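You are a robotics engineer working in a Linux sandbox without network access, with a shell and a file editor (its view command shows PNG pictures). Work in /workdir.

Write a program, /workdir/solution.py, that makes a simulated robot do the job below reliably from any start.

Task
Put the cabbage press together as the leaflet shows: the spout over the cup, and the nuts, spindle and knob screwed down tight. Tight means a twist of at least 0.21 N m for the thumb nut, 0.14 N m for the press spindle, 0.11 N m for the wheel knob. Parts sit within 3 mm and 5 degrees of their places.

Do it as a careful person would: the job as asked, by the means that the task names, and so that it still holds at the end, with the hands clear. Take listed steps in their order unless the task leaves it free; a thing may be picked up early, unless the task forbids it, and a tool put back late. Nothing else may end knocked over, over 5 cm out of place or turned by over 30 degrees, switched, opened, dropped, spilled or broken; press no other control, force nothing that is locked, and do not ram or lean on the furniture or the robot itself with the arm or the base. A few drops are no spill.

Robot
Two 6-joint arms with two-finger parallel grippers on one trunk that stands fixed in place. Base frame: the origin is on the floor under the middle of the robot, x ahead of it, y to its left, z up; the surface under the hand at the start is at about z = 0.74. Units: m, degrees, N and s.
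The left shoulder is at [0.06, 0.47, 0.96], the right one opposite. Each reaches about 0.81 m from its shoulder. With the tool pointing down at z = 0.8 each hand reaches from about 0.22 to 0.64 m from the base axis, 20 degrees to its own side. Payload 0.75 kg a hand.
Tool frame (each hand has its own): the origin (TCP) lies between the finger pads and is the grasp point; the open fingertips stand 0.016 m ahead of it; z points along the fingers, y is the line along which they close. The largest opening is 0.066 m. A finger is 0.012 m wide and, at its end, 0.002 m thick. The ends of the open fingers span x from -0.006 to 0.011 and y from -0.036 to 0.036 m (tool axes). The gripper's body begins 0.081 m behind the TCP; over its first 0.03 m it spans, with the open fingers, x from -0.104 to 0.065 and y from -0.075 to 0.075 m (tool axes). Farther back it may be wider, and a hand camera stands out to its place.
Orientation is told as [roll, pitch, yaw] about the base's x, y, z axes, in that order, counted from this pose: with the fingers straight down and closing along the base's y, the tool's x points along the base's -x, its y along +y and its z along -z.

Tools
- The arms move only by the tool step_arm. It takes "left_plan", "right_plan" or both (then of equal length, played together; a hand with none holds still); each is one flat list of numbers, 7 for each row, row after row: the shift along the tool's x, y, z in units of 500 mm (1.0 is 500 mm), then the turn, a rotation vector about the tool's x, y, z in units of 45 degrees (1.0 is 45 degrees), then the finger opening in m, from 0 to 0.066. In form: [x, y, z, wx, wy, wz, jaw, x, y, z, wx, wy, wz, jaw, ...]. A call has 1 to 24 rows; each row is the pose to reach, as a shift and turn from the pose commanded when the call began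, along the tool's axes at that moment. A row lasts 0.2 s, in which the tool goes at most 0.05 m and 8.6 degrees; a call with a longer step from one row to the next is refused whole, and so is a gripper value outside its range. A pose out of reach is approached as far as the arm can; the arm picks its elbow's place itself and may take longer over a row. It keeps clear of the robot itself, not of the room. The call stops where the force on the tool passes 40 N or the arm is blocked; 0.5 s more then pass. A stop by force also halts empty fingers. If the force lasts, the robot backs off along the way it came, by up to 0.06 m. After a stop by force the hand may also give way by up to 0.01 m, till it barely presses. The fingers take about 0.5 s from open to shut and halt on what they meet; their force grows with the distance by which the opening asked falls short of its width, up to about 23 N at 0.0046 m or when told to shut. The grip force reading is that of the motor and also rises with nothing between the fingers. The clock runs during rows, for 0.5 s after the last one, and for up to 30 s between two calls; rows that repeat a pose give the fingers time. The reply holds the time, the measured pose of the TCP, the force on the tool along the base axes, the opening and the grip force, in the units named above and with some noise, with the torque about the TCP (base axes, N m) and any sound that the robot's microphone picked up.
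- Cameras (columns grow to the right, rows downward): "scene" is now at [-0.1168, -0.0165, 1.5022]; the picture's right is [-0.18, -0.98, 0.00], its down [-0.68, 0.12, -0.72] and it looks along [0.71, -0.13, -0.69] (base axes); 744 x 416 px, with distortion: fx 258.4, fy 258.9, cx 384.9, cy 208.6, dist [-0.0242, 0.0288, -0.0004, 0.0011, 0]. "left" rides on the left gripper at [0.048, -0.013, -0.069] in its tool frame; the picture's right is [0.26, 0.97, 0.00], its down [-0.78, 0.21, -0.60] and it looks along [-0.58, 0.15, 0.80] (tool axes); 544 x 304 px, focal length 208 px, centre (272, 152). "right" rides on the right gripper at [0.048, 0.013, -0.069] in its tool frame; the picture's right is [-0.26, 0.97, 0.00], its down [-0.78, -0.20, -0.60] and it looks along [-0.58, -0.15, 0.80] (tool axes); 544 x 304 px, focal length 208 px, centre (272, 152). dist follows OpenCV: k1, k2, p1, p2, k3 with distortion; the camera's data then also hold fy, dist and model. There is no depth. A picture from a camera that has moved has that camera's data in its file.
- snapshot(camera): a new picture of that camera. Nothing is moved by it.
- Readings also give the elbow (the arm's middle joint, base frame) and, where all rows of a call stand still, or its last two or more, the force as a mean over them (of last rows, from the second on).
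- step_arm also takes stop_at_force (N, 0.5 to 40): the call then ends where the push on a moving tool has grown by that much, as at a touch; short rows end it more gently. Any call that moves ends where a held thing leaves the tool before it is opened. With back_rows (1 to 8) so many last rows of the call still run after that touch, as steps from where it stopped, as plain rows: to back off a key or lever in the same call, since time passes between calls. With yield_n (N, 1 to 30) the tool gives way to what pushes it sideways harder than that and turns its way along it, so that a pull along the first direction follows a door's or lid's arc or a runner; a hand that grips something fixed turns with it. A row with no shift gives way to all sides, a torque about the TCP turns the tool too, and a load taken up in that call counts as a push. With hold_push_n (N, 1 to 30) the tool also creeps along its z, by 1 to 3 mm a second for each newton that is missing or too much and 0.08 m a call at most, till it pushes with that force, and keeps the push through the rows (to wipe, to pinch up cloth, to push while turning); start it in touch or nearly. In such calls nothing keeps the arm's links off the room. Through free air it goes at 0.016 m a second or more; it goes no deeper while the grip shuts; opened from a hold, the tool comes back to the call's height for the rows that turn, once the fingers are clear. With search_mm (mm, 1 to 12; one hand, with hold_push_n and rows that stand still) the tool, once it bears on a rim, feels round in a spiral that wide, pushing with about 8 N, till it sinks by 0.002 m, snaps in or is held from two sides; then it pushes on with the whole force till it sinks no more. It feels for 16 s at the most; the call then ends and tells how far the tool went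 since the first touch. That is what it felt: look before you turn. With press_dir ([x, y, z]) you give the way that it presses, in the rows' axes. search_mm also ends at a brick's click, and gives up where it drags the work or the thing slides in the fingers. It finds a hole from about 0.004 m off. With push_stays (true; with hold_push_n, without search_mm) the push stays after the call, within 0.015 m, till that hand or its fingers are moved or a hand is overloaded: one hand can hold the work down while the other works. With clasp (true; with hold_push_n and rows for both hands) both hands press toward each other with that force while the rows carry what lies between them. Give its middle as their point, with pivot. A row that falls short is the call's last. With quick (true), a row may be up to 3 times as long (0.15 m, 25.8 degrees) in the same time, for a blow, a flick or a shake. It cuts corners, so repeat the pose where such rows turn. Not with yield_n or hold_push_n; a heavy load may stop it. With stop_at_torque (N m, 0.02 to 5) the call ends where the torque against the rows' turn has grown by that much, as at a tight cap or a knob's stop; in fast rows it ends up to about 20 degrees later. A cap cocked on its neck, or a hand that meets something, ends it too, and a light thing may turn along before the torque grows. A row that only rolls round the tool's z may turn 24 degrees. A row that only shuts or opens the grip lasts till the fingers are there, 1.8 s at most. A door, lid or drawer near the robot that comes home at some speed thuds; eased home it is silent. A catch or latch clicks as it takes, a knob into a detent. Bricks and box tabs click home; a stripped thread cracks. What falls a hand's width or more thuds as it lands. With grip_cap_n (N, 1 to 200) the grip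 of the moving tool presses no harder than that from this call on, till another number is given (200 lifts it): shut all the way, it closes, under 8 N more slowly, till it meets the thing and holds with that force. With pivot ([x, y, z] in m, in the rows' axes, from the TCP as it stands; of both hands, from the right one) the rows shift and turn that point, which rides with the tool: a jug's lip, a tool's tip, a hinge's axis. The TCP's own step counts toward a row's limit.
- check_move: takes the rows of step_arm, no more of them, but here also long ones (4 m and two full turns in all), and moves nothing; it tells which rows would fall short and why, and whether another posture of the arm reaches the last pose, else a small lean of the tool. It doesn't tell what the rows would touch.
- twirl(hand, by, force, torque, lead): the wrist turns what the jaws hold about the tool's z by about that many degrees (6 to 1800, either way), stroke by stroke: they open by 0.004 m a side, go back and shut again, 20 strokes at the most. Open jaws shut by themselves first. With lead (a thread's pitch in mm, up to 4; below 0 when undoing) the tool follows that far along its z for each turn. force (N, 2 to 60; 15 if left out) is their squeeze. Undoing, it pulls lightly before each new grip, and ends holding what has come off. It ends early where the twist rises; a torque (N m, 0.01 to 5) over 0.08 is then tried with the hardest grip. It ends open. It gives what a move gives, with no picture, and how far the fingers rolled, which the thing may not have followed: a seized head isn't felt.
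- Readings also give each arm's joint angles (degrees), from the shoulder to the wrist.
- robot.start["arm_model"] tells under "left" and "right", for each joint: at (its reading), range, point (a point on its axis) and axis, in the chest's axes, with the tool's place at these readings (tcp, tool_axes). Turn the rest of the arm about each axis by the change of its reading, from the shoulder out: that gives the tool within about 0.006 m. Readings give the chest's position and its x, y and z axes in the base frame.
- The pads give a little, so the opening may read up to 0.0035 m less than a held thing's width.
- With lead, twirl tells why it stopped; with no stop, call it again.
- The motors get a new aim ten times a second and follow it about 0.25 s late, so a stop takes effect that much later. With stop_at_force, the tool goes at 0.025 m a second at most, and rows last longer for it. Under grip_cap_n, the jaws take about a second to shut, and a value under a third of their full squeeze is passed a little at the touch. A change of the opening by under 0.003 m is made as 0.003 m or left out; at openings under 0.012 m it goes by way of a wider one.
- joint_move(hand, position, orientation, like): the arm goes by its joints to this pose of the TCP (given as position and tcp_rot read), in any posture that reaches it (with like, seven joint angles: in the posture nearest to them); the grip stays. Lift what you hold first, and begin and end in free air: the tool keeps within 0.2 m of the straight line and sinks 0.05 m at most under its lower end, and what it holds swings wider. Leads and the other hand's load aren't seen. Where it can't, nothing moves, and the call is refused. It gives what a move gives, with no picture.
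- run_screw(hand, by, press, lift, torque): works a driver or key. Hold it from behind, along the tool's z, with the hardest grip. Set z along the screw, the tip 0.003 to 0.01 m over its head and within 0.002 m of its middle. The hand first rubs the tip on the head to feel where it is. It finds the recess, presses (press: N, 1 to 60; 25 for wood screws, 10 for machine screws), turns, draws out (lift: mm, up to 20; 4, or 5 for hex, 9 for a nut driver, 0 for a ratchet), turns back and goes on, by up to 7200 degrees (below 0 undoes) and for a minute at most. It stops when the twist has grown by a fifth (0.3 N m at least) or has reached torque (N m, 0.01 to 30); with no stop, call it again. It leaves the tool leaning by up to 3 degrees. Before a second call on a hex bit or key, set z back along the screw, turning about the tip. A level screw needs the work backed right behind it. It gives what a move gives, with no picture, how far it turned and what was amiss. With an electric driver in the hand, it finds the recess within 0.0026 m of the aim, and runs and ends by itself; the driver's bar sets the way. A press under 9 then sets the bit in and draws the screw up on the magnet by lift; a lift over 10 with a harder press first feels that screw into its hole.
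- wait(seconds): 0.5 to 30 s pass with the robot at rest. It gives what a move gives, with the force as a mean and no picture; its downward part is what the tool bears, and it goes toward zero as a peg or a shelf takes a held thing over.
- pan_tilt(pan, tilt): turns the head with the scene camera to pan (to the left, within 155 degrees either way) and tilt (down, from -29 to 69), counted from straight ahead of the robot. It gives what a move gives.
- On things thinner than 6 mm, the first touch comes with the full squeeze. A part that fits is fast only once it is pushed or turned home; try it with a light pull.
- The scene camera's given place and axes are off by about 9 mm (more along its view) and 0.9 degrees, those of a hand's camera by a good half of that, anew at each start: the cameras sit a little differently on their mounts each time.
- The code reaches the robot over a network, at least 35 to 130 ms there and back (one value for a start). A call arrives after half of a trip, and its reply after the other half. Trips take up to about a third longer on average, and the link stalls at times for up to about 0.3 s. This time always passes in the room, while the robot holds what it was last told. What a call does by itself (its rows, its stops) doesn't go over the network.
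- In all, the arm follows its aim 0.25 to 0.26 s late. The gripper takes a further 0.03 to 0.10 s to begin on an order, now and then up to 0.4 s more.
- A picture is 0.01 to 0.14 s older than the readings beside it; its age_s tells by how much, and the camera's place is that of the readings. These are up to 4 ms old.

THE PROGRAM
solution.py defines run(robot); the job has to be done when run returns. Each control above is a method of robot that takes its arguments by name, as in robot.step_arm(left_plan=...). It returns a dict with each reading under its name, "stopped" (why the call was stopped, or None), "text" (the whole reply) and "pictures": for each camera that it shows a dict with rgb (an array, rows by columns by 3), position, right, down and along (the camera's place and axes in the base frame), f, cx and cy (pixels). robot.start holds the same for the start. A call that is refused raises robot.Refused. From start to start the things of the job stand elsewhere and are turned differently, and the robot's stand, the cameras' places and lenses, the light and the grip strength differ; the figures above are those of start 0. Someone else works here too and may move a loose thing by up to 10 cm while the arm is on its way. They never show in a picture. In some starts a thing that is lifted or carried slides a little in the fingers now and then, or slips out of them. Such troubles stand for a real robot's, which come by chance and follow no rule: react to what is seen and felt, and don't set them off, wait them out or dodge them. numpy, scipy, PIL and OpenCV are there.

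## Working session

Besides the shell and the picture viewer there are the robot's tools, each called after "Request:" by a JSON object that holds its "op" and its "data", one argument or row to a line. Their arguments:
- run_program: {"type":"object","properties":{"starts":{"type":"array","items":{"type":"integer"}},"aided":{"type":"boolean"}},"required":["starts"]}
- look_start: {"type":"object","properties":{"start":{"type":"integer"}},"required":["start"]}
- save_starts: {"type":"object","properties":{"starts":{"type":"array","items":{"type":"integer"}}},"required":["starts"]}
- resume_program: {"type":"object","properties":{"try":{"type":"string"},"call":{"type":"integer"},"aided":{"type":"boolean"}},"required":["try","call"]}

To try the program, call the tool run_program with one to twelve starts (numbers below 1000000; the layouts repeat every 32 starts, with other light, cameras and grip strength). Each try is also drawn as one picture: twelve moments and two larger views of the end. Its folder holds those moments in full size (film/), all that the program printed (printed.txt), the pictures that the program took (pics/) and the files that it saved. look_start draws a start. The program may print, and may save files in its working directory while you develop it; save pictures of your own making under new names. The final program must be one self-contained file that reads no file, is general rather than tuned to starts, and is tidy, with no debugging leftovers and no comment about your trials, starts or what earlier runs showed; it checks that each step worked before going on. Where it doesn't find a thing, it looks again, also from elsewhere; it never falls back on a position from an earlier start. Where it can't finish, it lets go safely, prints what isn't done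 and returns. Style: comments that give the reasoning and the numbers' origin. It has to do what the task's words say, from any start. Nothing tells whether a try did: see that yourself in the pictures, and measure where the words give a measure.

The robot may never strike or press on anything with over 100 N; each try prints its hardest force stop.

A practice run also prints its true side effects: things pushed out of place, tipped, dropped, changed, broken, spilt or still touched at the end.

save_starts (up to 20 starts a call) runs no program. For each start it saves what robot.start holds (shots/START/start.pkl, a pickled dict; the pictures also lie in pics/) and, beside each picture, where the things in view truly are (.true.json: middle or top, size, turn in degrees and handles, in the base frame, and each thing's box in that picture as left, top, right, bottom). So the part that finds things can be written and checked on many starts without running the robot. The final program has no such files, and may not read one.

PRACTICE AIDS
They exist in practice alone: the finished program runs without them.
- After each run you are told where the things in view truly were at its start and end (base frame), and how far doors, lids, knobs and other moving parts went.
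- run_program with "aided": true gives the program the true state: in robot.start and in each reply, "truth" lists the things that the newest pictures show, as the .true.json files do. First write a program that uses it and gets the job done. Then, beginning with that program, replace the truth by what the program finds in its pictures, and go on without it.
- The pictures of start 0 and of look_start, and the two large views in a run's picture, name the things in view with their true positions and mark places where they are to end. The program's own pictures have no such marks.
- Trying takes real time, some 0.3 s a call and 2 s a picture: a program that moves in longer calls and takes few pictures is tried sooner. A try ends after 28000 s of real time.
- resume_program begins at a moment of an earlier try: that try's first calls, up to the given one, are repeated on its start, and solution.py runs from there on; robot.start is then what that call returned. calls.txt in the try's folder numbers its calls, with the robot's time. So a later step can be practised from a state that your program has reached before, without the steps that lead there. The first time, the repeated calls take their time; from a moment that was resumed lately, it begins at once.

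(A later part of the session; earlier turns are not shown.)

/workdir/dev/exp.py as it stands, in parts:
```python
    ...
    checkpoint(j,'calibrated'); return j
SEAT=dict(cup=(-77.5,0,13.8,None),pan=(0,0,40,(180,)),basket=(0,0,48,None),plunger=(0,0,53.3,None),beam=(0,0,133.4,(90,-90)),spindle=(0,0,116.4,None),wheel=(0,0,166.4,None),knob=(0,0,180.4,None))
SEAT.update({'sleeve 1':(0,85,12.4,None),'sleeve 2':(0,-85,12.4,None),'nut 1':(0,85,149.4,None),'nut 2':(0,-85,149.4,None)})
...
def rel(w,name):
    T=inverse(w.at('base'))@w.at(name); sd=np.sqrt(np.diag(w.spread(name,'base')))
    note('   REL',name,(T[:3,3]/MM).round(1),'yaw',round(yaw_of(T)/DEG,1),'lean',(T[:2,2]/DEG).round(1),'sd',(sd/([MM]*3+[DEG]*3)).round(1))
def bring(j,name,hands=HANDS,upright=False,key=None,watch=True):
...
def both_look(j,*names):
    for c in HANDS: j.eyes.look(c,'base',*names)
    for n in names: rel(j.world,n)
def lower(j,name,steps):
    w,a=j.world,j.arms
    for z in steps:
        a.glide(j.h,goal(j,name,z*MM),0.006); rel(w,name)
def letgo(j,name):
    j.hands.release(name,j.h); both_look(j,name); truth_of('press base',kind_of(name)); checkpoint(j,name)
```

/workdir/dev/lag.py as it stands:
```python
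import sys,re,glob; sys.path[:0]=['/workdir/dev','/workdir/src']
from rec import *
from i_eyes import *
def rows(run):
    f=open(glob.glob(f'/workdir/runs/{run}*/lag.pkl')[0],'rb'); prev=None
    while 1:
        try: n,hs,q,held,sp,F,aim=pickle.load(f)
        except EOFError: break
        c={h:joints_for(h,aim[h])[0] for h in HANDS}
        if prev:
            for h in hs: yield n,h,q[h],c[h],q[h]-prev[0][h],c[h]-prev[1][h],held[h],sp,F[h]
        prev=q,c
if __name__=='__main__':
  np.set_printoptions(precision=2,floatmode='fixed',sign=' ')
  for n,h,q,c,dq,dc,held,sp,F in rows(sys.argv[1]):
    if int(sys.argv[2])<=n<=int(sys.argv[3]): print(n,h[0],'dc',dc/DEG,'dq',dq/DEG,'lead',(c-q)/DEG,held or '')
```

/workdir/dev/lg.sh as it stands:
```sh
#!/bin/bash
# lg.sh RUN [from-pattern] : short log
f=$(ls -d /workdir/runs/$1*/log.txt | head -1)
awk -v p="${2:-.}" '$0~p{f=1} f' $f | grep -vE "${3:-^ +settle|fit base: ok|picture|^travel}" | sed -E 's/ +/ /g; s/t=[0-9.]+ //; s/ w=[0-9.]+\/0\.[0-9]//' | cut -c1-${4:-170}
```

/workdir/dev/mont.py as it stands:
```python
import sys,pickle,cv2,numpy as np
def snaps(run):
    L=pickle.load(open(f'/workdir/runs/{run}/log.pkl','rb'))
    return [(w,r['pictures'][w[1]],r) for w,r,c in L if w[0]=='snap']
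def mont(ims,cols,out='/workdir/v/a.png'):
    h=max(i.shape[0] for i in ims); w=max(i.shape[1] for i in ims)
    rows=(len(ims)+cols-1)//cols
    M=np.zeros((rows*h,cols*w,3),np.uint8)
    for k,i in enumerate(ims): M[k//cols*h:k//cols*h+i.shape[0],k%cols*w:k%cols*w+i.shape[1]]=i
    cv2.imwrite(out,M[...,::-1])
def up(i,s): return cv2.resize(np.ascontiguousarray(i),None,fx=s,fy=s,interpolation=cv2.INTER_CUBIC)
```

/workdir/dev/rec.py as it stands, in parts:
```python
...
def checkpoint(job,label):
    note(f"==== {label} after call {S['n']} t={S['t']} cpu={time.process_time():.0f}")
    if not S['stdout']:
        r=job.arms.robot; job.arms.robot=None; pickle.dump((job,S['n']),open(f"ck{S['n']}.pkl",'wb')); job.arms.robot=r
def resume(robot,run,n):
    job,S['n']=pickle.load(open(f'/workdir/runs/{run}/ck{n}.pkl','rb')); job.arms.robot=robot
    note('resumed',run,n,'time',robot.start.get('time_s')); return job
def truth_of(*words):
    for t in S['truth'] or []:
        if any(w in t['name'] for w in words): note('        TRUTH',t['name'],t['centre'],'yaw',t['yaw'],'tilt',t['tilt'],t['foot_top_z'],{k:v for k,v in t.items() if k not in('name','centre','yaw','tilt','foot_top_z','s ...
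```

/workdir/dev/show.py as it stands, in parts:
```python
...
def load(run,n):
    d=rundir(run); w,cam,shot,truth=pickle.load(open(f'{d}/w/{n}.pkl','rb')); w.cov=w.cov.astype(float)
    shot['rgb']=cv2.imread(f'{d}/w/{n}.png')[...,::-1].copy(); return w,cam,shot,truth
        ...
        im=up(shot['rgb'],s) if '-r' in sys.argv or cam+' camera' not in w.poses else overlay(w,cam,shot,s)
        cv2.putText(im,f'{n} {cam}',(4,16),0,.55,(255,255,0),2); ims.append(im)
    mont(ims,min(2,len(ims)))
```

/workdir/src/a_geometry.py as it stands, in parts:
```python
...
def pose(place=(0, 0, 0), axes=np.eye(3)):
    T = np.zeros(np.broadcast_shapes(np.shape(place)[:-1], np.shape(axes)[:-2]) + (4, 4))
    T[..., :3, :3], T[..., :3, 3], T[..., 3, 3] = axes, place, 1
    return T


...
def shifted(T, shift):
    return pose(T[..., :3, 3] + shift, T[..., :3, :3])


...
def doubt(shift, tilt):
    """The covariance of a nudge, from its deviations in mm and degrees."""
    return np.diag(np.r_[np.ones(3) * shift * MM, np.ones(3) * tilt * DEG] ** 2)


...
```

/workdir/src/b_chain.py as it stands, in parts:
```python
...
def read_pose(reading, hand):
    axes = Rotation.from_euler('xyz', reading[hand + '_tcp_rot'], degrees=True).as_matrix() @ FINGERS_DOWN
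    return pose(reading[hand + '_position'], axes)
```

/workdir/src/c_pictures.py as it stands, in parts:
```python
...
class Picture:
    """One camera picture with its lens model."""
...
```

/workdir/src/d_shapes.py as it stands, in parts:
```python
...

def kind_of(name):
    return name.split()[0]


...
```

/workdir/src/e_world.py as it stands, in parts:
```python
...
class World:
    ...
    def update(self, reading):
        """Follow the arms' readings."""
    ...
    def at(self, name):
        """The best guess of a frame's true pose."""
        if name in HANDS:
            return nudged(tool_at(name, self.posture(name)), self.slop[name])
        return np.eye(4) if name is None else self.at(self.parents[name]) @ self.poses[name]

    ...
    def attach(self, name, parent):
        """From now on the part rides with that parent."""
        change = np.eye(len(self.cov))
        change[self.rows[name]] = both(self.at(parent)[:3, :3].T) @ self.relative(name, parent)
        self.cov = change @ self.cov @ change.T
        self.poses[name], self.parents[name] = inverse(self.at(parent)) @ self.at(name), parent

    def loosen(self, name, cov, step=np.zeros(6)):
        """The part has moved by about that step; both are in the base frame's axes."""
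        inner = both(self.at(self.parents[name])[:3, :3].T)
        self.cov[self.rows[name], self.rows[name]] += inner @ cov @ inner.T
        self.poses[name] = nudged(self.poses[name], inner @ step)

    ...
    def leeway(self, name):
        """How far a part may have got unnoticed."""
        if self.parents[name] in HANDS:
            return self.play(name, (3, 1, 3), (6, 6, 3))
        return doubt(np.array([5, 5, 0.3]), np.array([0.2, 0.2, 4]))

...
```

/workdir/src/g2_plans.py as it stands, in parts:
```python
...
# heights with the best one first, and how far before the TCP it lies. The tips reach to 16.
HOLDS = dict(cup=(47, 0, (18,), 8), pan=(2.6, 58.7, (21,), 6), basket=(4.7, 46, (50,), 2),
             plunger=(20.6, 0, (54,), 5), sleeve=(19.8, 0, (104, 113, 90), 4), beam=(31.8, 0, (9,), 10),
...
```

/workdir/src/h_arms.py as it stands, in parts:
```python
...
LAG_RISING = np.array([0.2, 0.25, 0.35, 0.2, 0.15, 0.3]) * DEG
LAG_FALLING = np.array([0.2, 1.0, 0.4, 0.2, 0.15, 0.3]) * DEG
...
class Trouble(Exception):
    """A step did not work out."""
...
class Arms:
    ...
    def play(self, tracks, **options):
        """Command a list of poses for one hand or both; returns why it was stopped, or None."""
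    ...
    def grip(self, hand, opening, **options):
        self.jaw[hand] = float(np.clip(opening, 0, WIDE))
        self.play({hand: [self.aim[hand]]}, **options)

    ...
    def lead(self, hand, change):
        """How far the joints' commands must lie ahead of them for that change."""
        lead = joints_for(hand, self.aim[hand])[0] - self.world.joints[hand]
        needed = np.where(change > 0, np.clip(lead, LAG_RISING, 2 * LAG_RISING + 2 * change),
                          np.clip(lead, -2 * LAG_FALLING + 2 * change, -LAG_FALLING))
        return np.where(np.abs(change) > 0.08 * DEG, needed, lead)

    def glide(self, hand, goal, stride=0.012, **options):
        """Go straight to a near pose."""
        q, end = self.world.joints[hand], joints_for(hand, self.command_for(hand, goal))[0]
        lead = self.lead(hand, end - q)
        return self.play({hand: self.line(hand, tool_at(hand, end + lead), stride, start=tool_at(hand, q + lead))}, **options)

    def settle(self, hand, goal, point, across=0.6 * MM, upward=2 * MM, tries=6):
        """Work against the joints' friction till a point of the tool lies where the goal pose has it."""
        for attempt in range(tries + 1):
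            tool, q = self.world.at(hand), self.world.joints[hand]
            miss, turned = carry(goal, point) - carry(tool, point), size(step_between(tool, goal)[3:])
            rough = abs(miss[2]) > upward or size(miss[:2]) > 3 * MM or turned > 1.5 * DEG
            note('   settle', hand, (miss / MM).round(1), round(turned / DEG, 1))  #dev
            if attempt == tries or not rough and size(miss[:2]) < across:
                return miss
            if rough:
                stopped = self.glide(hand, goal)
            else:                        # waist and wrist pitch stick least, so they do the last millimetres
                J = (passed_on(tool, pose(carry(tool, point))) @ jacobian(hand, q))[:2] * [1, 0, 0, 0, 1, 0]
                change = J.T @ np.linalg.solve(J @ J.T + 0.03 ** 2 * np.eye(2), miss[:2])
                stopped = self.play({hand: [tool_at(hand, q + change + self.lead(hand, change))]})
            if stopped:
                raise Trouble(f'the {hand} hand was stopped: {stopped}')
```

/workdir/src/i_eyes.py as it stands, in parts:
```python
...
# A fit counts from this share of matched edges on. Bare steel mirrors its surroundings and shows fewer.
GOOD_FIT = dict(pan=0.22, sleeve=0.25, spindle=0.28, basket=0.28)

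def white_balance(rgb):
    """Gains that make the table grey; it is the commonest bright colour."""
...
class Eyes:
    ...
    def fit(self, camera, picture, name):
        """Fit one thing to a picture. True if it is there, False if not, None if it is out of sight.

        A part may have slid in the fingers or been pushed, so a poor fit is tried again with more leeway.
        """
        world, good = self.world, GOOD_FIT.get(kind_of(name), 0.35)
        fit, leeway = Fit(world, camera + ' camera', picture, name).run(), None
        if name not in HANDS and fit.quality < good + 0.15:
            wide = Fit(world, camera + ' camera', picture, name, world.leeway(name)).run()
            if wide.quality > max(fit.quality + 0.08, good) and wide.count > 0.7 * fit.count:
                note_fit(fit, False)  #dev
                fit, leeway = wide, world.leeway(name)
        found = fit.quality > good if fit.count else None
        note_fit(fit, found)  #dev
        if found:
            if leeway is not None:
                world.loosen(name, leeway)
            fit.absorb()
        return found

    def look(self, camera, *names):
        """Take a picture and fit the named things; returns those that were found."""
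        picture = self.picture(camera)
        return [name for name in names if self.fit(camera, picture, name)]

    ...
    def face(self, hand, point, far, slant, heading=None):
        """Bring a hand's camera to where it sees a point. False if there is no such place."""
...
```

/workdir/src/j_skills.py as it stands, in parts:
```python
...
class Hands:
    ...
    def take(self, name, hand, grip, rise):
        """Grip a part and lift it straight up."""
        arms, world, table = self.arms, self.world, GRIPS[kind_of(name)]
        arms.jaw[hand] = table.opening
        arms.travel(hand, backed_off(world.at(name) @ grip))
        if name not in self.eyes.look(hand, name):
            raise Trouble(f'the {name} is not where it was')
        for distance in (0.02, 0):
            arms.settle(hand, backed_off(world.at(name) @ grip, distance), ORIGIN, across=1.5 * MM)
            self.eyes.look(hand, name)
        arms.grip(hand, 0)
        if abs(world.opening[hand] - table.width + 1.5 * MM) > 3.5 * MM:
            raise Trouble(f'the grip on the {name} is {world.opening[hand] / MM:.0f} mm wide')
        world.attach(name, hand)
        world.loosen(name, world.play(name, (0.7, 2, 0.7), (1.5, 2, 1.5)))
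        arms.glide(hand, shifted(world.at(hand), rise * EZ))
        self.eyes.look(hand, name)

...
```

```bash
cd /workdir
python - <<'E'
def sub(f,a,b):
    s=open(f).read(); assert a in s,(f,a); open(f,'w').write(s.replace(a,b,1))
sub('src/i_eyes.py',"GOOD_FIT.get(kind_of(name), 0.35)","GOOD_FIT.get(kind_of(name), 0.28)")
sub('src/h_arms.py',"across=0.6 * MM, upward=2 * MM, tries=6","across=1.3 * MM, upward=2.5 * MM, tries=4")
sub('dev/exp.py',"basket=(0,0,48,None)","basket=(0,0,50,None)")
sub('src/d_shapes.py',"pan=(2.6, 58.7, (21,), 6)","pan=(2.6, 58.7, (23.5,), 6)")
E
cat >> dev/exp.py <<'E'
def search(j,name,mm=5,push=6,rows=3):
    w,a,h=j.world,j.arms,j.h; d=(w.at(h)[:3,:3].T@-EZ).tolist()
    a.play({h:[a.aim[h]]*rows},hold_push_n=push,search_mm=mm,press_dir=d); rel(w,name)
E
cat > solution.py <<'E'
import sys; sys.path.insert(0,'/workdir/dev')
from exp import *
def run(robot):
    j=resume(robot,'017_start7',141); j.world.loosen('basket',doubt(2,1))
    name='plunger'; bring(j,name); lower(j,name,(54,30,5,0,-3)); both_look(j,name); letgo(j,name)
    name='sleeve 1'; bring(j,name); both_look(j,name); checkpoint(j,'over rod')
    search(j,name); both_look(j,name); truth_of('sleeve')
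E
```

```text
Traceback (most recent call last):
  File "<stdin>", line 6, in <module>
  File "<stdin>", line 2, in sub
AssertionError: ('src/d_shapes.py', 'pan=(2.6, 58.7, (21,), 6)')
```

Request:
{"op": "resume_program", "data": {
  "try": "017_start7",
  "call": 141,
  "aided": true
}}

```text
start 7: the program crashed; ended at 244 s after 40 calls; force stops 0; side effects: none; picture: runs/019_start7/film.png
truly, at the start (base frame, m): juice cup middle [0.356, 0.288, 0.753], turned 63.0 degrees; juice pan middle [0.335, 0.474, 0.755], turned -17.0 degrees; slatted press basket middle [0.497, 0.325, 0.771], turned 174.0 degrees; press plunger middle [0.276, -0.071, 0.772], turned -90.0 degrees; column sleeve middle [0.506, -0.073, 0.812], turned -83.0 degrees; column sleeve middle [0.513, -0.128, 0.812], turned -83.0 degrees; cross beam middle [0.367, -0.142, 0.748], turned -93.0 degrees; hand wheel middle [0.269, -0.186, 0.747], turned -107.0 degrees; thumb nut middle [0.559, 0.132, 0.747], turned 41.0 degrees; thumb nut middle [0.244, 0.024, 0.747], turned -93.0 degrees; press spindle middle [0.593, -0.195, 0.753], turned 23.0 degrees; wheel knob middle [0.266, 0.339, 0.751], turned 47.0 degrees; press base middle [0.419, 0.11, 0.823], turned -90.0 degrees; peg board middle [0.514, -0.133, 0.758], turned -83.0 degrees; press leaflet middle [0.706, 0.134, 0.873], turned -91.0 degrees; red dip pot middle [0.52, 0.57, 0.762], turned -90.0 degrees
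truly, at the end (base frame, m): juice cup middle [0.368, 0.11, 0.767], turned 45.0 degrees; juice pan middle [0.435, 0.11, 0.795], turned -90.0 degrees; slatted press basket middle [0.445, 0.11, 0.821], turned 91.0 degrees; press plunger middle [0.446, 0.108, 0.827], turned -60.0 degrees; column sleeve middle [0.506, -0.073, 0.812], turned -83.0 degrees; column sleeve middle [0.513, -0.128, 0.812], turned -83.0 degrees; cross beam middle [0.367, -0.142, 0.748], turned -93.0 degrees; hand wheel middle [0.269, -0.186, 0.747], turned -107.0 degrees; thumb nut middle [0.244, 0.024, 0.747], turned -93.0 degrees; press spindle middle [0.593, -0.195, 0.753], turned 23.0 degrees; wheel knob middle [0.266, 0.339, 0.751], turned 47.0 degrees; peg board middle [0.514, -0.133, 0.758], turned -83.0 degrees; press base middle [0.419, 0.11, 0.823], turned -90.0 degrees; press leaflet middle [0.706, 0.134, 0.873], turned -91.0 degrees
Traceback (most recent call last):
  File "solution.py", line 6, in run
    name='sleeve 1'; bring(j,name); both_look(j,name); checkpoint(j,'over rod')
                     ~~~~~^^^^^^^^
  File "/workdir/dev/exp.py", line 35, in bring
    j.hands.take(name,h,m.grip,.04)
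    ~~~~~~~~~~~~^^^^^^^^^^^^^^^^^^^
  File "/workdir/src/j_skills.py", line 20, in take
    raise Trouble(f'the {name} is not where it was')
h_arms.Trouble: the sleeve 1 is not where it was
```

```bash
cd /workdir; dev/lg.sh 019 . 'fit base: ok|picture|^travel|settle' 400| head -150
```

```text
resumed 017_start7 141 time 183.3
MOVE plunger left 0.19844938615265206
 #142 R n=24 p=[ 326.8 -395.5 1033. ] F=[5.8, 5.0, 3.3] 
 #143 R n=8 p=[ 283.9 -401.4 1056. ] F=[-5.3, -1.4, -4.3] 
 #144 L n=9 p=[284.2 -67.1 842.9] F=[1.8, -0.7, 3.3] 
 fit plunger: NO q=0.24 n=130 sur=6 step=[ 0.6 1.2 -1.1 0. 0. 0. ]
 fit plunger: ok q=0.36 n=131 sur=9 step=[ 1.2 1. -2.2 0.1 -0. -0. ]
 #146 L n=3 p=[280.9 -67.6 815.1] F=[1.0, -1.9, 3.7] 
 #147 L n=1 p=[279.4 -67.3 813.6] F=[3.8, -10.0, -3.4] 
 #148 L n=1 p=[279. -67.9 816.5] F=[1.1, -1.6, -4.4] 
 #149 L n=1 p=[281.4 -70.3 818.9] F=[4.4, -11.5, -4.8] 
 fit plunger: ok q=0.39 n=146 sur=5 step=[ 0. 0.2 -1.1 0.1 -0.1 -0. ]
 #151 L n=2 p=[281.8 -70. 796.3] F=[1.1, -2.1, 2.8] 
 fit plunger: ok q=0.40 n=163 sur=2 step=[ 0.4 -0.1 -0.1 0.3 -0.1 0. ]
 #153 L n=1 p=[281.7 -69.9 795.6] F=[1.2, -4.1, 4.1] w=20.6/33.6 
 #154 L n=4 p=[281.9 -67. 826.4] F=[0.2, -1.9, -6.1] w=20.6/32.9 
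 fit plunger: ok q=0.45 n=152 sur=0 step=[ 0.7 -0.1 -0.3 -0.1 0.1 -0. ]
 in hand [-0.6 0.3 -2.3 -0.2 0.1 0.5]
 #156 L n=13 p=[446.5 109.1 927.1] F=[5.8, -4.9, 0.5] w=20.6/33.4 
 #157 R n=15 p=[359.2 41.9 962.5] F=[-4.4, -11.1, 0.2] 
 fit plunger: ok q=0.35 n=152 sur=0 step=[-0. -0. 0. -0.1 -0. -0. ]
 fit plunger: ok q=0.55 n=131 sur=0 step=[ 0. 0.3 0.1 0. -0.1 0. ]
 REL plunger [ -0.5 -0.8 129.6] yaw -60.3 lean [ 0.4 -0.5] sd [0.4 0.3 0.3 0.3 0.3 4.5]
 in hand [-0.6 0.3 -2.4 -0.2 0. 0.5]
 #160 L n=1 p=[446.6 109.2 921.3] F=[6.3, -8.2, -0.4] w=20.6/33.0 
 #161 L n=1 p=[444.3 112.7 918. ] F=[6.5, -6.8, -1.8] w=20.6/33.2 
 #162 L n=1 p=[448.2 111.8 920.5] F=[1.3, -0.9, -5.6] w=20.6/32.8 
 #163 L n=1 p=[448.5 110.2 923. ] F=[7.2, -5.6, -4.4] w=20.6/32.9 
 fit plunger: ok q=0.40 n=151 sur=1 step=[-0.2 -0. 0.1 -0. 0.1 -0. ]
 fit plunger: ok q=0.50 n=131 sur=0 step=[ 0.2 0.1 0. 0. -0.1 0. ]
 REL plunger [ 2.2 -0.6 126.5] yaw -60.1 lean [-0.4 -0. ] sd [0.3 0.3 0.3 0.2 0.2 4.5]
 in hand [-0.6 0.2 -2.4 -0.2 0.1 0.5]
 #166 L n=1 p=[446.7 110.1 912.8] F=[0.9, -0.8, 2.5] w=20.6/32.4 
 #167 L n=2 p=[447.3 111.4 901.5] F=[1.7, 0.9, 1.8] w=20.6/32.7 
 REL plunger [ 0.5 0.9 104.8] yaw -60.1 lean [ 0. -0.3] sd [0.4 0.4 0.4 0.2 0.2 4.5]
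 #168 L n=4 p=[446.9 110.7 877.8] F=[0.3, -0.6, 2.8] w=20.6/33.2 
 REL plunger [-0.2 0.2 81.2] yaw -60.0 lean [ 0.2 -0.3] sd [0.5 0.5 0.5 0.2 0.2 4.5]
 #169 L n=4 p=[446.4 111.6 852.1] F=[0.8, 0.0, 2.7] w=20.6/33.2 
 REL plunger [-0.8 1. 55.5] yaw -60.0 lean [ 0.2 -0.3] sd [0.6 0.6 0.5 0.2 0.3 4.5]
 #170 L n=1 p=[447.3 110.3 851.7] F=[0.5, -0.9, 7.6] w=20.6/33.2 
 REL plunger [ 0.4 -0.6 55.1] yaw -60.0 lean [-0.1 0.1] sd [0.6 0.6 0.5 0.2 0.3 4.5]
 #171 L n=1 p=[447.9 109.8 852. ] F=[-0.9, 2.1, 12.2] w=20.6/32.9 
 REL plunger [ 1.1 -1.4 55.4] yaw -60.0 lean [-0.2 0.4] sd [0.6 0.6 0.5 0.3 0.3 4.5]
 fit plunger: ok q=0.31 n=93 sur=1 step=[-0.1 -0.1 0.1 0. 0. -0. ]
 fit plunger: NO q=0.41 n=22 sur=0 step=[-0.1 0.1 -0. 0. 0.1 -0. ]
 fit plunger: ok q=0.53 n=22 sur=0 step=[ 0.2 0.5 -0.8 1. 0.1 0. ]
 REL plunger [ 1.1 -1.3 54.6] yaw -60.0 lean [-0.1 -0.4] sd [1.8 1.4 2.4 1.8 2.2 5.5]
 #174 L n=1 p=[446.1 111. 843.6] F=[1.5, -0.2, 4.2] 
 #175 L n=4 p=[442.8 112.6 881.5] F=[-0.1, 0.1, -5.6] 
 fit plunger: ok q=0.32 n=100 sur=2 step=[-1.8 -0.9 2.5 -1.3 0.3 -0.1]
 fit plunger: ok q=0.40 n=40 sur=2 step=[ 0.4 -0.2 -0.6 0.5 0.2 0.1]
 REL plunger [-0.2 -2.3 56.5] yaw -60.0 lean [0.3 0.5] sd [0.6 0.3 0.5 0.3 0.3 5.5]
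 TRUTH press plunger [0.446, 0.108, 0.827] yaw -60.0 tilt 0 [0.795, 0.86] 
 TRUTH press base [0.419, 0.11, 0.823] yaw -90.0 tilt 0 [0.74, 0.907] 
==== plunger after call 177 cpu=6
MOVE sleeve 1 left 2.343209101906295
 #178 R n=17 p=[ 284.4 -401.5 1056.2] F=[-5.3, 1.0, -4.7] 
 #179 L n=24 p=[483.3 30.7 934.7] F=[-9.0, 11.2, -1.6] 
 #180 L n=24 p=[501. -61.1 900.3] F=[1.3, -0.7, 3.4] 
 fit sleeve 1: NO q=0.21 n=108 sur=2 step=[ 1.3 -0.3 0.5 0. -0.2 0. ]
```

```bash
cd /workdir; export OMP_NUM_THREADS=1 OPENBLAS_NUM_THREADS=1; sed -i 's/pan=(2.6, 58.7, (21,), 6)/pan=(2.6, 58.7, (23.5,), 6)/; s/pan=(2.6, 58.7, (21,), 6)/X/' src/g2_plans.py; sed -i 's/plunger=(0,0,53.3,None)/plunger=(0,0,55,None)/' dev/exp.py
cat > dev/showfit.py <<'E'
"""showfit.py RUN N:name[,name] ... : runs the fits and colours edges by weight (magenta good, blue poor)"""
from show import *
ims=[]; args=[a for a in sys.argv[2:] if not a.startswith('-')]; s=1.5 if len(args)>2 else 2
for a in args:
    n,names=a.split(':'); run=sys.argv[1]
    if '/' in n: run,n=n.split('/')
    w,cam,shot,_=load(run,n); pic=Picture(shot,white_balance(shot['rgb'])); im=up(shot['rgb'],s); t=f'{n} {cam}'
    for name in names.split(','):
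        name=name.replace('_',' '); f=Fit(w,cam+' camera',pic,name,w.leeway(name) if '-w' in sys.argv else np.zeros((6,6))).run()
        if f.count:
            e,off,wt=f.shown; t+=f' {name} {f.quality:.2f}'
            for u,x in zip(e.at,wt): cv2.circle(im,tuple(((u+0.5)*s-0.5).round().astype(int)),1,(255,0,255) if x>.25 else (0,128,255),-1)
    cv2.putText(im,t,(4,16),0,.55,(255,255,0),2); ims.append(im)
mont(ims,min(2,len(ims)))
E
cd dev; python showfit.py 019 145:plunger 181:sleeve_1,sleeve_2,board 158:plunger,base,basket,pan 159:plunger,base,basket,pan,cup
```

```text
(no output)
```

View /workdir/v/a.png

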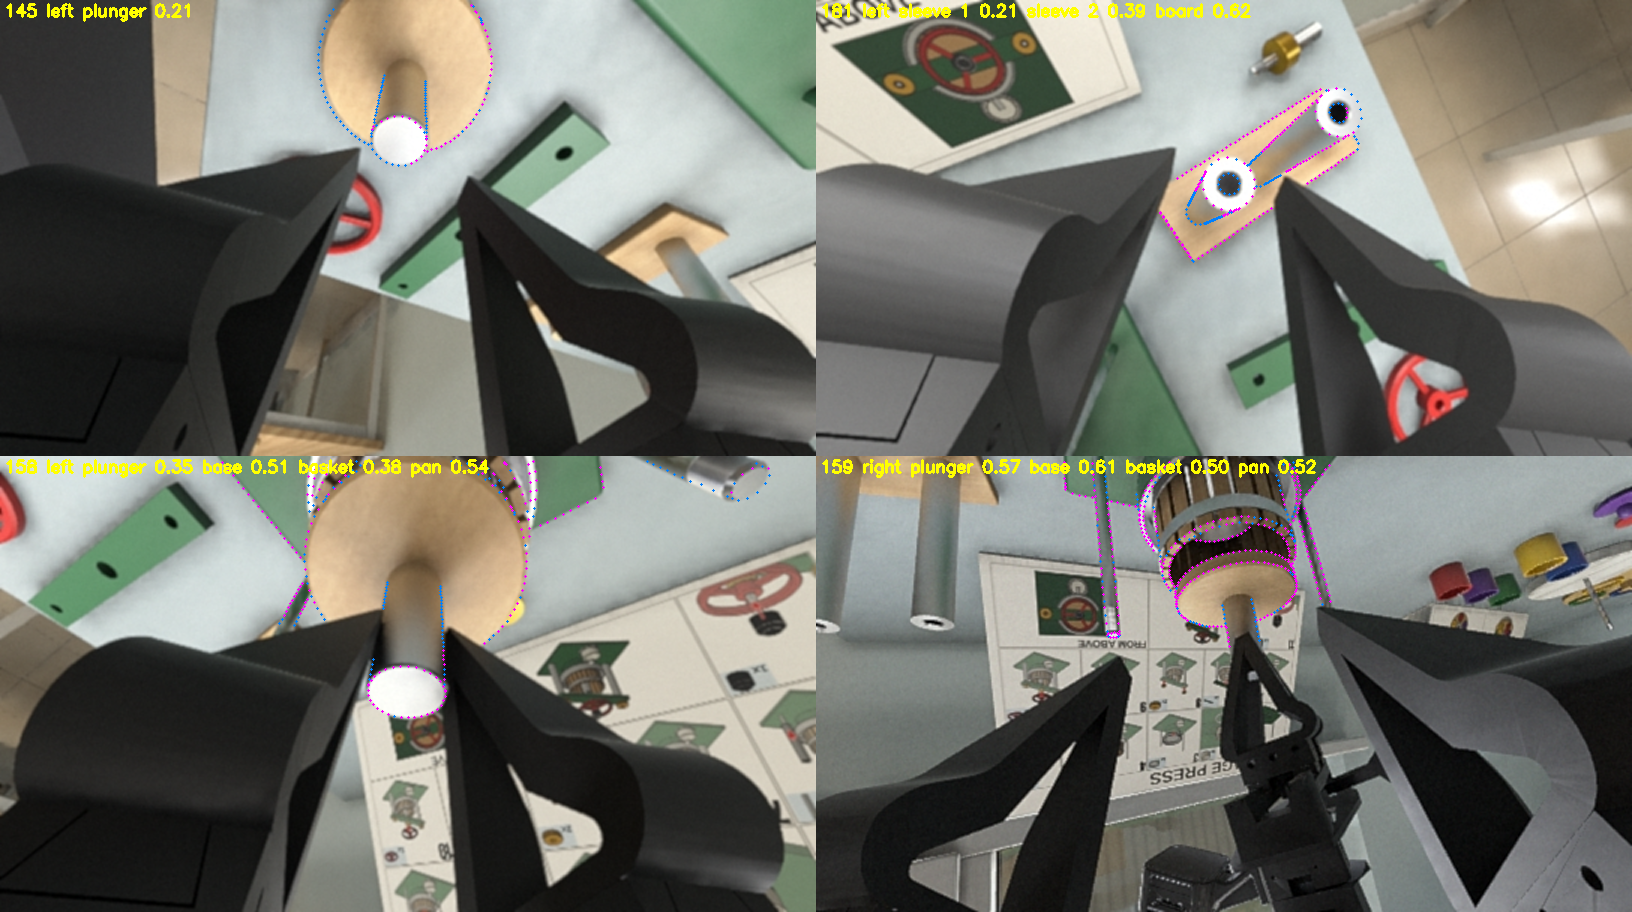

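```bash
cd /workdir; sed -i 's/dict(pan=0.22, sleeve=0.25, spindle=0.28, basket=0.28)/dict(pan=0.22, sleeve=0.18, spindle=0.2, plunger=0.2)/' src/i_eyes.py
cat > solution.py <<'E'
import sys; sys.path.insert(0,'/workdir/dev')
from exp import *
def run(robot):
    j=resume(robot,'019_start7',177)
    name='sleeve 1'; bring(j,name); both_look(j,name); checkpoint(j,'over rod')
    search(j,name); both_look(j,name); truth_of('sleeve')
E
```

```text
(no output)
```

Request:
{"op": "resume_program", "data": {
  "try": "019_start7",
  "call": 177,
  "aided": true
}}

```text
start 7: the program ran to its end; ended at 299 s after 36 calls; force stops 0; side effects: none; picture: runs/020_start7/film.png
truly, at the start (base frame, m): juice cup middle [0.356, 0.288, 0.753], turned 63.0 degrees; juice pan middle [0.335, 0.474, 0.755], turned -17.0 degrees; slatted press basket middle [0.497, 0.325, 0.771], turned 174.0 degrees; press plunger middle [0.276, -0.071, 0.772], turned -90.0 degrees; column sleeve middle [0.506, -0.073, 0.812], turned -83.0 degrees; column sleeve middle [0.513, -0.128, 0.812], turned -83.0 degrees; cross beam middle [0.367, -0.142, 0.748], turned -93.0 degrees; hand wheel middle [0.269, -0.186, 0.747], turned -107.0 degrees; thumb nut middle [0.559, 0.132, 0.747], turned 41.0 degrees; thumb nut middle [0.244, 0.024, 0.747], turned -93.0 degrees; press spindle middle [0.593, -0.195, 0.753], turned 23.0 degrees; wheel knob middle [0.266, 0.339, 0.751], turned 47.0 degrees; press base middle [0.419, 0.11, 0.823], turned -90.0 degrees; peg board middle [0.514, -0.133, 0.758], turned -83.0 degrees; press leaflet middle [0.706, 0.134, 0.873], turned -91.0 degrees; red dip pot middle [0.52, 0.57, 0.762], turned -90.0 degrees
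truly, at the end (base frame, m): juice cup middle [0.368, 0.11, 0.767], turned 45.0 degrees; juice pan middle [0.435, 0.11, 0.795], turned -90.0 degrees; slatted press basket middle [0.445, 0.11, 0.821], turned 91.0 degrees; press plunger middle [0.446, 0.108, 0.827], turned -60.0 degrees; column sleeve middle [0.505, -0.073, 0.812], turned -73.0 degrees; column sleeve middle [0.513, -0.128, 0.812], turned -82.0 degrees; cross beam middle [0.367, -0.142, 0.748], turned -93.0 degrees; hand wheel middle [0.269, -0.186, 0.747], turned -107.0 degrees; thumb nut middle [0.559, 0.132, 0.747], turned 41.0 degrees; thumb nut middle [0.244, 0.024, 0.747], turned -93.0 degrees; press spindle middle [0.593, -0.195, 0.753], turned 23.0 degrees; wheel knob middle [0.266, 0.339, 0.751], turned 47.0 degrees; press base middle [0.419, 0.11, 0.823], turned -90.0 degrees; press leaflet middle [0.706, 0.134, 0.873], turned -91.0 degrees; peg board middle [0.513, -0.133, 0.758], turned -82.0 degrees; red dip pot middle [0.52, 0.57, 0.762], turned -90.0 degrees
```

```bash
cd /workdir; dev/lg.sh 020 . 'fit base: ok|picture|^travel|settle' 400| head -150
```

```text
resumed 019_start7 177 time 227.6
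MOVE sleeve 1 left 2.343209101906295
 #178 R n=17 p=[ 284.5 -401.3 1056.9] F=[-5.6, -0.5, -4.6] 
 #179 L n=24 p=[484.9 27. 935.1] F=[-6.8, 8.0, 0.0] 
 #180 L n=23 p=[501.3 -60.6 900.5] F=[1.6, -1.0, 3.7] 
 fit sleeve 1: ok q=0.21 n=108 sur=2 step=[ 1.2 -0.1 0.5 0. -0.2 0. ]
 #182 L n=2 p=[504. -68.5 877.7] F=[-10.4, 13.9, 1.0] 
 #183 L n=1 p=[502.1 -64.4 874.3] F=[-7.1, 11.8, 0.5] 
 #184 L n=1 p=[502.2 -66.4 874.7] F=[9.1, -12.0, -0.6] 
 #185 L n=1 p=[501. -67.4 873.1] F=[9.5, -16.4, -2.9] 
 fit sleeve 1: ok q=0.20 n=119 sur=1 step=[ 0.5 -0.1 0.3 0.2 -0.3 0. ]
 #187 L n=2 p=[510.9 -70.6 858. ] F=[-9.8, 15.0, 2.1] 
 #188 L n=1 p=[509.3 -69.2 855.2] F=[8.9, -12.4, -2.6] 
 #189 L n=1 p=[507.1 -69.7 854.4] F=[8.3, -11.2, -3.4] 
 #190 L n=1 p=[507. -71.2 857.1] F=[12.6, -17.3, -3.3] 
 fit sleeve 1: ok q=0.29 n=121 sur=1 step=[ 0.1 0. 0.2 0.2 -0. -0. ]
 #192 L n=1 p=[506.1 -71.8 857.9] F=[10.2, -14.3, 0.5] w=18.9/33.5 
 #193 L n=4 p=[505.8 -71.8 902.6] F=[-7.7, 11.6, -2.0] w=0.0/26.1 STOP stopped in row 4 (left hand): the held thing left the tool; the commanded pose is now the measured one stopped in row 4 (left hand): the held thing left the tool; the commanded pose is now the measured one
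 fit sleeve 1: out of sight
 in hand [ 1.4 -2. -0.3 0.4 0.2 -0.4]
 #195 L n=24 p=[516.5 21.9 936.7] F=[10.4, -10.7, -0.7] w=0.0/26.3 
 #196 L n=24 p=[498.4 108.6 966.6] F=[14.4, -10.1, 0.8] w=0.0/26.2 
 #197 L n=24 p=[ 458.5 183.3 1018.9] F=[12.2, -5.3, 0.5] w=0.0/26.0 
 #198 L n=5 p=[ 449.4 197.4 1033.5] F=[11.5, -4.2, 0.6] w=0.0/25.9 
 #199 R n=16 p=[403. 112.6 981.2] F=[-7.2, -13.5, -0.8] 
 fit sleeve 1: out of sight
 fit sleeve 1: NO q=0.07 n=48 sur=2 step=[ 4.7 -1.9 0.7 -0.5 -1.7 0.1]
 REL sleeve 1 [ 2.7 82.9 187.7] yaw -165.7 lean [-0.2 0.7] sd [3.6 3.7 1.1 2. 1.8 2.2]
 in hand [ 1.4 -1.9 -0.3 0.4 0.2 -0.4]
 #202 L n=1 p=[ 446.8 199.1 1029.6] F=[11.9, -4.2, 2.2] w=0.0/25.7 
 fit sleeve 1: ok q=0.19 n=16 sur=0 step=[-0.2 -0.7 -0.1 -0.5 0.3 0. ]
 fit sleeve 1: NO q=0.04 n=50 sur=3 step=[ 3.9 -3.9 0.3 -1.7 -1.7 0.1]
 REL sleeve 1 [ 0.2 83.8 183.3] yaw -165.0 lean [0.2 0.9] sd [3.3 3.4 1. 1.7 1.6 2.2]
 in hand [ 1.8 -2.1 0.3 0.4 0.7 -0.4]
 #205 L n=1 p=[ 447.9 201. 1018.6] F=[3.4, -0.5, 3.7] w=0.0/25.5 
 #206 L n=1 p=[ 445.5 200. 1016.8] F=[-10.9, 4.5, -2.7] w=0.0/25.6 
 #207 L n=1 p=[ 446.3 199.2 1018.2] F=[-6.3, 3.4, -1.6] w=0.0/26.0 
 #208 L n=1 p=[ 449.6 198. 1018.5] F=[-4.4, 2.6, -0.7] w=0.0/25.8 
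 fit sleeve 1: out of sight
 fit sleeve 1: NO q=0.09 n=60 sur=3 step=[ 0.9 -5.9 -0.4 -2.7 -0.3 -0. ]
 REL sleeve 1 [ 4.2 84.5 172.1] yaw -164.1 lean [-0.4 -0. ] sd [3.3 3.4 1. 1.7 1.6 2.2]
==== over rod after call 210 cpu=6
 #211 L n=3 p=[453.6 198.4 942.6] F=[2.1, -1.0, 1.3] w=0.0/25.8 {'hold_push_n': 6, 'search_mm': 5, 'press_dir': [-0.628, 0.008, 0.778]} 
 REL sleeve 1 [ 8.9 85.1 96.3] yaw -163.3 lean [-0.9 -0.2] sd [3.3 3.4 1.1 1.7 1.6 2.2]
 fit sleeve 1: out of sight
 fit sleeve 1: NO q=0.07 n=66 sur=13 step=[-6.8 8.6 -1.3 3.8 2.5 -0.4]
 REL sleeve 1 [ 8.7 85. 96.1] yaw -163.4 lean [-0.9 -0.2] sd [3.3 3.4 1. 1.7 1.6 2.2]
 TRUTH column sleeve [0.505, -0.073, 0.812] yaw -73.0 tilt 0 [0.752, 0.873] 
 TRUTH column sleeve [0.513, -0.128, 0.812] yaw -82.0 tilt 0 [0.752, 0.873] 
```

```bash
cd /workdir; export OMP_NUM_THREADS=1 OPENBLAS_NUM_THREADS=1; python dev/show.py 020 191 194; python dev/lag.py 020 190 194
```

```text
190 l dc [ 0.05 -0.52  0.42 -0.40 -0.64 -0.05] dq [ 0.02 -0.25  0.17 -0.37 -0.49  0.66] lead [-0.30 -2.32  1.48  0.07 -0.95 -0.46] 
192 l dc [ 0.00  0.00  0.00  0.00  0.00  0.00] dq [-0.02 -0.13  0.05 -0.35 -0.00  0.20] lead [-0.28 -2.19  1.43  0.42 -0.94 -0.66] 
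193 l dc [ 0.24  0.00 -5.93 -2.15  7.78  3.04] dq [-0.03 -2.18 -4.50 -1.73  6.84  2.38] lead [ 0.00  0.00  0.00  0.00  0.00  0.00] sleeve 1
```

View /workdir/v/a.png

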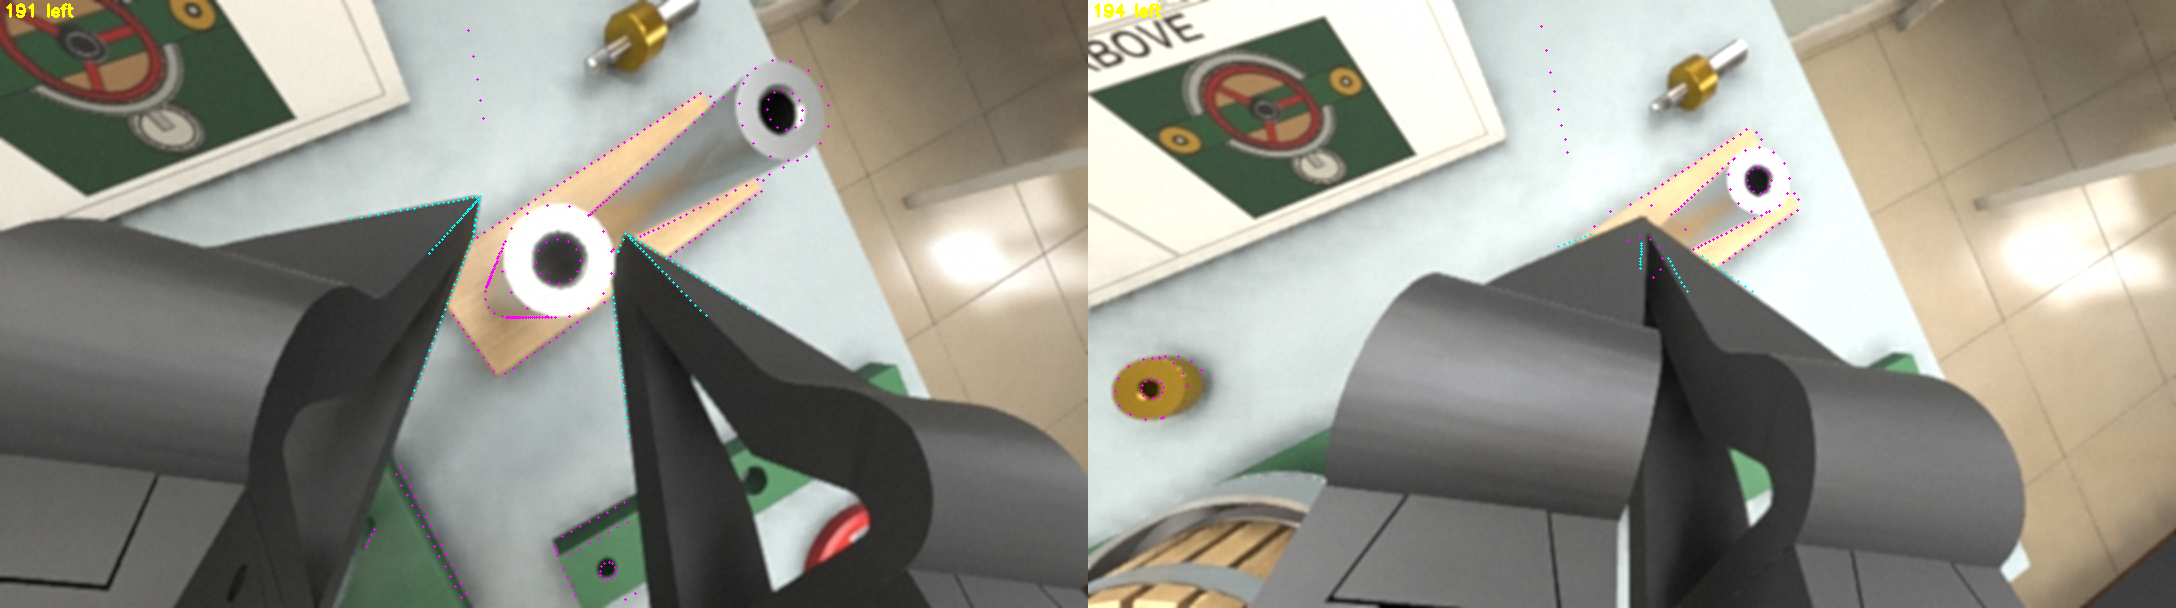

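```bash
cd /workdir; cat > solution.py <<'E'
import sys; sys.path.insert(0,'/workdir/dev')
from exp import *
def run(robot):
    j=resume(robot,'019_start7',177); w,a,e=j.world,j.arms,j.eyes; name='sleeve 1'
    w.update(robot.start); a.aim={h:read_pose(robot.start,h) for h in HANDS}; S['n']=192
    f=open('/workdir/runs/020_start7/lag.pkl','rb')
    while 1:
        r=pickle.load(f)
        if r[0]==192: a.aim=r[-1]; break
    a.jaw['left']=0; w.attach(name,'left'); e.look('left',name)
    e.face('right',w.at('left')[:3,3]-0.04*EZ,.2,70*DEG); e.look('right',name)
    for k in range(5):
        a.glide('left',shifted(w.at('left'),.01*EZ)); e.look('right',name); truth_of('sleeve')
E
```

```text
(no output)
```

Request:
{"op": "resume_program", "data": {
  "try": "020_start7",
  "call": 192,
  "aided": true
}}

```text
start 7: the program ran to its end; ended at 264 s after 13 calls; force stops 0; side effects: cp column0 is still touched; picture: runs/021_start7/film.png
truly, at the start (base frame, m): juice cup middle [0.356, 0.288, 0.753], turned 63.0 degrees; juice pan middle [0.335, 0.474, 0.755], turned -17.0 degrees; slatted press basket middle [0.497, 0.325, 0.771], turned 174.0 degrees; press plunger middle [0.276, -0.071, 0.772], turned -90.0 degrees; column sleeve middle [0.506, -0.073, 0.812], turned -83.0 degrees; column sleeve middle [0.513, -0.128, 0.812], turned -83.0 degrees; cross beam middle [0.367, -0.142, 0.748], turned -93.0 degrees; hand wheel middle [0.269, -0.186, 0.747], turned -107.0 degrees; thumb nut middle [0.559, 0.132, 0.747], turned 41.0 degrees; thumb nut middle [0.244, 0.024, 0.747], turned -93.0 degrees; press spindle middle [0.593, -0.195, 0.753], turned 23.0 degrees; wheel knob middle [0.266, 0.339, 0.751], turned 47.0 degrees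; press base middle [0.419, 0.11, 0.823], turned -90.0 degrees; peg board middle [0.514, -0.133, 0.758], turned -83.0 degrees; press leaflet middle [0.706, 0.134, 0.873], turned -91.0 degrees; red dip pot middle [0.52, 0.57, 0.762], turned -90.0 degrees
truly, at the end (base frame, m): juice cup middle [0.368, 0.11, 0.767], turned 45.0 degrees; juice pan middle [0.435, 0.11, 0.795], turned -90.0 degrees; slatted press basket middle [0.445, 0.11, 0.821], turned 91.0 degrees; press plunger middle [0.446, 0.108, 0.827], turned -60.0 degrees; column sleeve middle [0.504, -0.076, 0.882], turned -83.0 degrees; column sleeve middle [0.513, -0.128, 0.812], turned -82.0 degrees; cross beam middle [0.367, -0.142, 0.748], turned -93.0 degrees; hand wheel middle [0.269, -0.186, 0.747], turned -107.0 degrees; thumb nut middle [0.559, 0.132, 0.747], turned 41.0 degrees; thumb nut middle [0.244, 0.024, 0.747], turned -93.0 degrees; press spindle middle [0.593, -0.195, 0.753], turned 23.0 degrees; wheel knob middle [0.266, 0.339, 0.751], turned 47.0 degrees; peg board middle [0.513, -0.133, 0.758], turned -82.0 degrees; press base middle [0.419, 0.11, 0.823], turned -90.0 degrees; press leaflet middle [0.706, 0.134, 0.873], turned -91.0 degrees
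```

```bash
cd /workdir; dev/lg.sh 021 . 'fit base: ok|^travel|settle' 200| head -150
```

```text
resumed 019_start7 177 time 253.0
 #193 picture left
 fit sleeve 1: NO q=0.27 n=82 sur=9 step=[ 0.3 -1.8 1.4 0.1 -0.4 0. ]
 fit sleeve 1: ok q=0.54 n=116 sur=12 step=[ -2.5 -16.9 2.3 -7.1 1. 0.8]
 #194 R n=18 p=[ 525.1 -162. 892.6] F=[-11.5, -3.4, 2.7] 
 #195 picture right
 fit sleeve 1: ok q=0.35 n=60 sur=1 step=[-0.3 0.2 0.1 -0. -0.3 0.8]
 #196 L n=1 p=[506.6 -71.6 868.4] F=[0.8, -1.6, -6.2] w=18.9/33.0 
 #197 picture right
 fit sleeve 1: NO q=0.29 n=63 sur=2 step=[ 0.6 0. 0.1 -0.1 -0.3 0.2]
 fit sleeve 1: ok q=0.40 n=68 sur=0 step=[ 1.4 -2.9 0.8 -1.8 -0.8 -0.6]
 TRUTH column sleeve [0.505, -0.074, 0.823] yaw -83.0 tilt 1 [0.762, 0.884] 
 TRUTH column sleeve [0.513, -0.128, 0.812] yaw -82.0 tilt 0 [0.752, 0.873] 
 #198 L n=1 p=[506.6 -72.9 886.7] F=[0.8, -1.3, -5.7] w=18.9/32.9 
 #199 picture right
 fit sleeve 1: ok q=0.36 n=57 sur=1 step=[ 0.4 1.1 -0.4 0.5 -0.1 0. ]
 TRUTH column sleeve [0.505, -0.075, 0.841] yaw -83.0 tilt 0 [0.78, 0.901] 
 TRUTH column sleeve [0.513, -0.128, 0.812] yaw -82.0 tilt 0 [0.752, 0.873] 
 #200 L n=1 p=[506.3 -73.6 901.3] F=[0.8, -1.1, -5.7] w=18.9/33.1 
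 #201 picture right
 fit sleeve 1: NO q=0.25 n=52 sur=0 step=[ 0.2 0.4 -0.1 0.1 0.1 0.3]
 fit sleeve 1: ok q=0.42 n=51 sur=5 step=[ 1.4 19.1 -0.5 10.4 -0.6 4.6]
 TRUTH column sleeve [0.505, -0.076, 0.856] yaw -83.0 tilt 0 [0.795, 0.916] 
 TRUTH column sleeve [0.513, -0.128, 0.812] yaw -82.0 tilt 0 [0.752, 0.873] 
 #202 L n=1 p=[505.9 -73.9 915.1] F=[1.0, -2.2, -6.7] w=18.9/32.7 
 #203 picture right
 fit sleeve 1: ok q=0.45 n=48 sur=0 step=[ 0.2 1.1 -0.7 0.4 0.1 0.5]
 TRUTH column sleeve [0.504, -0.076, 0.87] yaw -83.0 tilt 0 [0.809, 0.93] 
 TRUTH column sleeve [0.513, -0.128, 0.812] yaw -82.0 tilt 0 [0.752, 0.873] 
 #204 L n=1 p=[505.2 -74. 927.4] F=[1.6, -2.2, -6.0] w=18.9/32.9 
 #205 picture right
 fit sleeve 1: ok q=0.56 n=45 sur=1 step=[ 0.4 -0.1 0.2 -0.1 0.1 0.1]
 TRUTH column sleeve [0.504, -0.076, 0.882] yaw -83.0 tilt 0 [0.821, 0.942] 
 TRUTH column sleeve [0.513, -0.128, 0.812] yaw -82.0 tilt 0 [0.752, 0.873] 
```

```bash
cd /workdir; python - <<'E'
def sub(f,a,b):
    s=open(f).read(); assert a in s,(f,a); open(f,'w').write(s.replace(a,b,1))
sub('src/h_arms.py','''        needed = np.where(change > 0, np.clip(lead, LAG_RISING, 2 * LAG_RISING + 2 * change),
                          np.clip(lead, -2 * LAG_FALLING + 2 * change, -LAG_FALLING))
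''','''        most = np.where(np.abs(change) > 0.7 * DEG, 1.2, 2)       # a joint that hardly has to move needs more to break free
        needed = np.where(change > 0, np.clip(lead, LAG_RISING, most * LAG_RISING), np.clip(lead, -most * LAG_FALLING, -LAG_FALLING))
''')
sub('src/e_world.py',"return self.play(name, (3, 1, 3), (6, 6, 3))","return self.play(name, (3, 0.5, 3), (6 if kind_of(name) in BY_WALL else 0.5, 5, 3 if kind_of(name) in BY_WALL else 0.5))")
sub('src/d_shapes.py',"def kind_of(name):","BY_WALL = ('pan', 'basket', 'wheel')       # too wide for the fingers, so held by the wall or rim\n\n\ndef kind_of(name):")
sub('src/j_skills.py','''        arms.glide(hand, shifted(world.at(hand), rise * EZ))
''','''        stopped = arms.glide(hand, shifted(world.at(hand), rise * EZ))
        if stopped:
            raise Trouble(f'lifting the {name}: {stopped}')
''')
sub('src/j_skills.py',"world.play(name, (0.7, 2, 0.7), (1.5, 2, 1.5))","world.play(name, (0.7, 2, 0.7), (1, 1.5, 1))")
E
cat > solution.py <<'E'
import sys; sys.path.insert(0,'/workdir/dev')
from exp import *
def run(robot):
    j=resume(robot,'019_start7',177)
    name='sleeve 1'; bring(j,name); both_look(j,name); checkpoint(j,'over rod'); truth_of('sleeve','base')
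    search(j,name); both_look(j,name); truth_of('sleeve','base')
E
```

```text
(no output)
```

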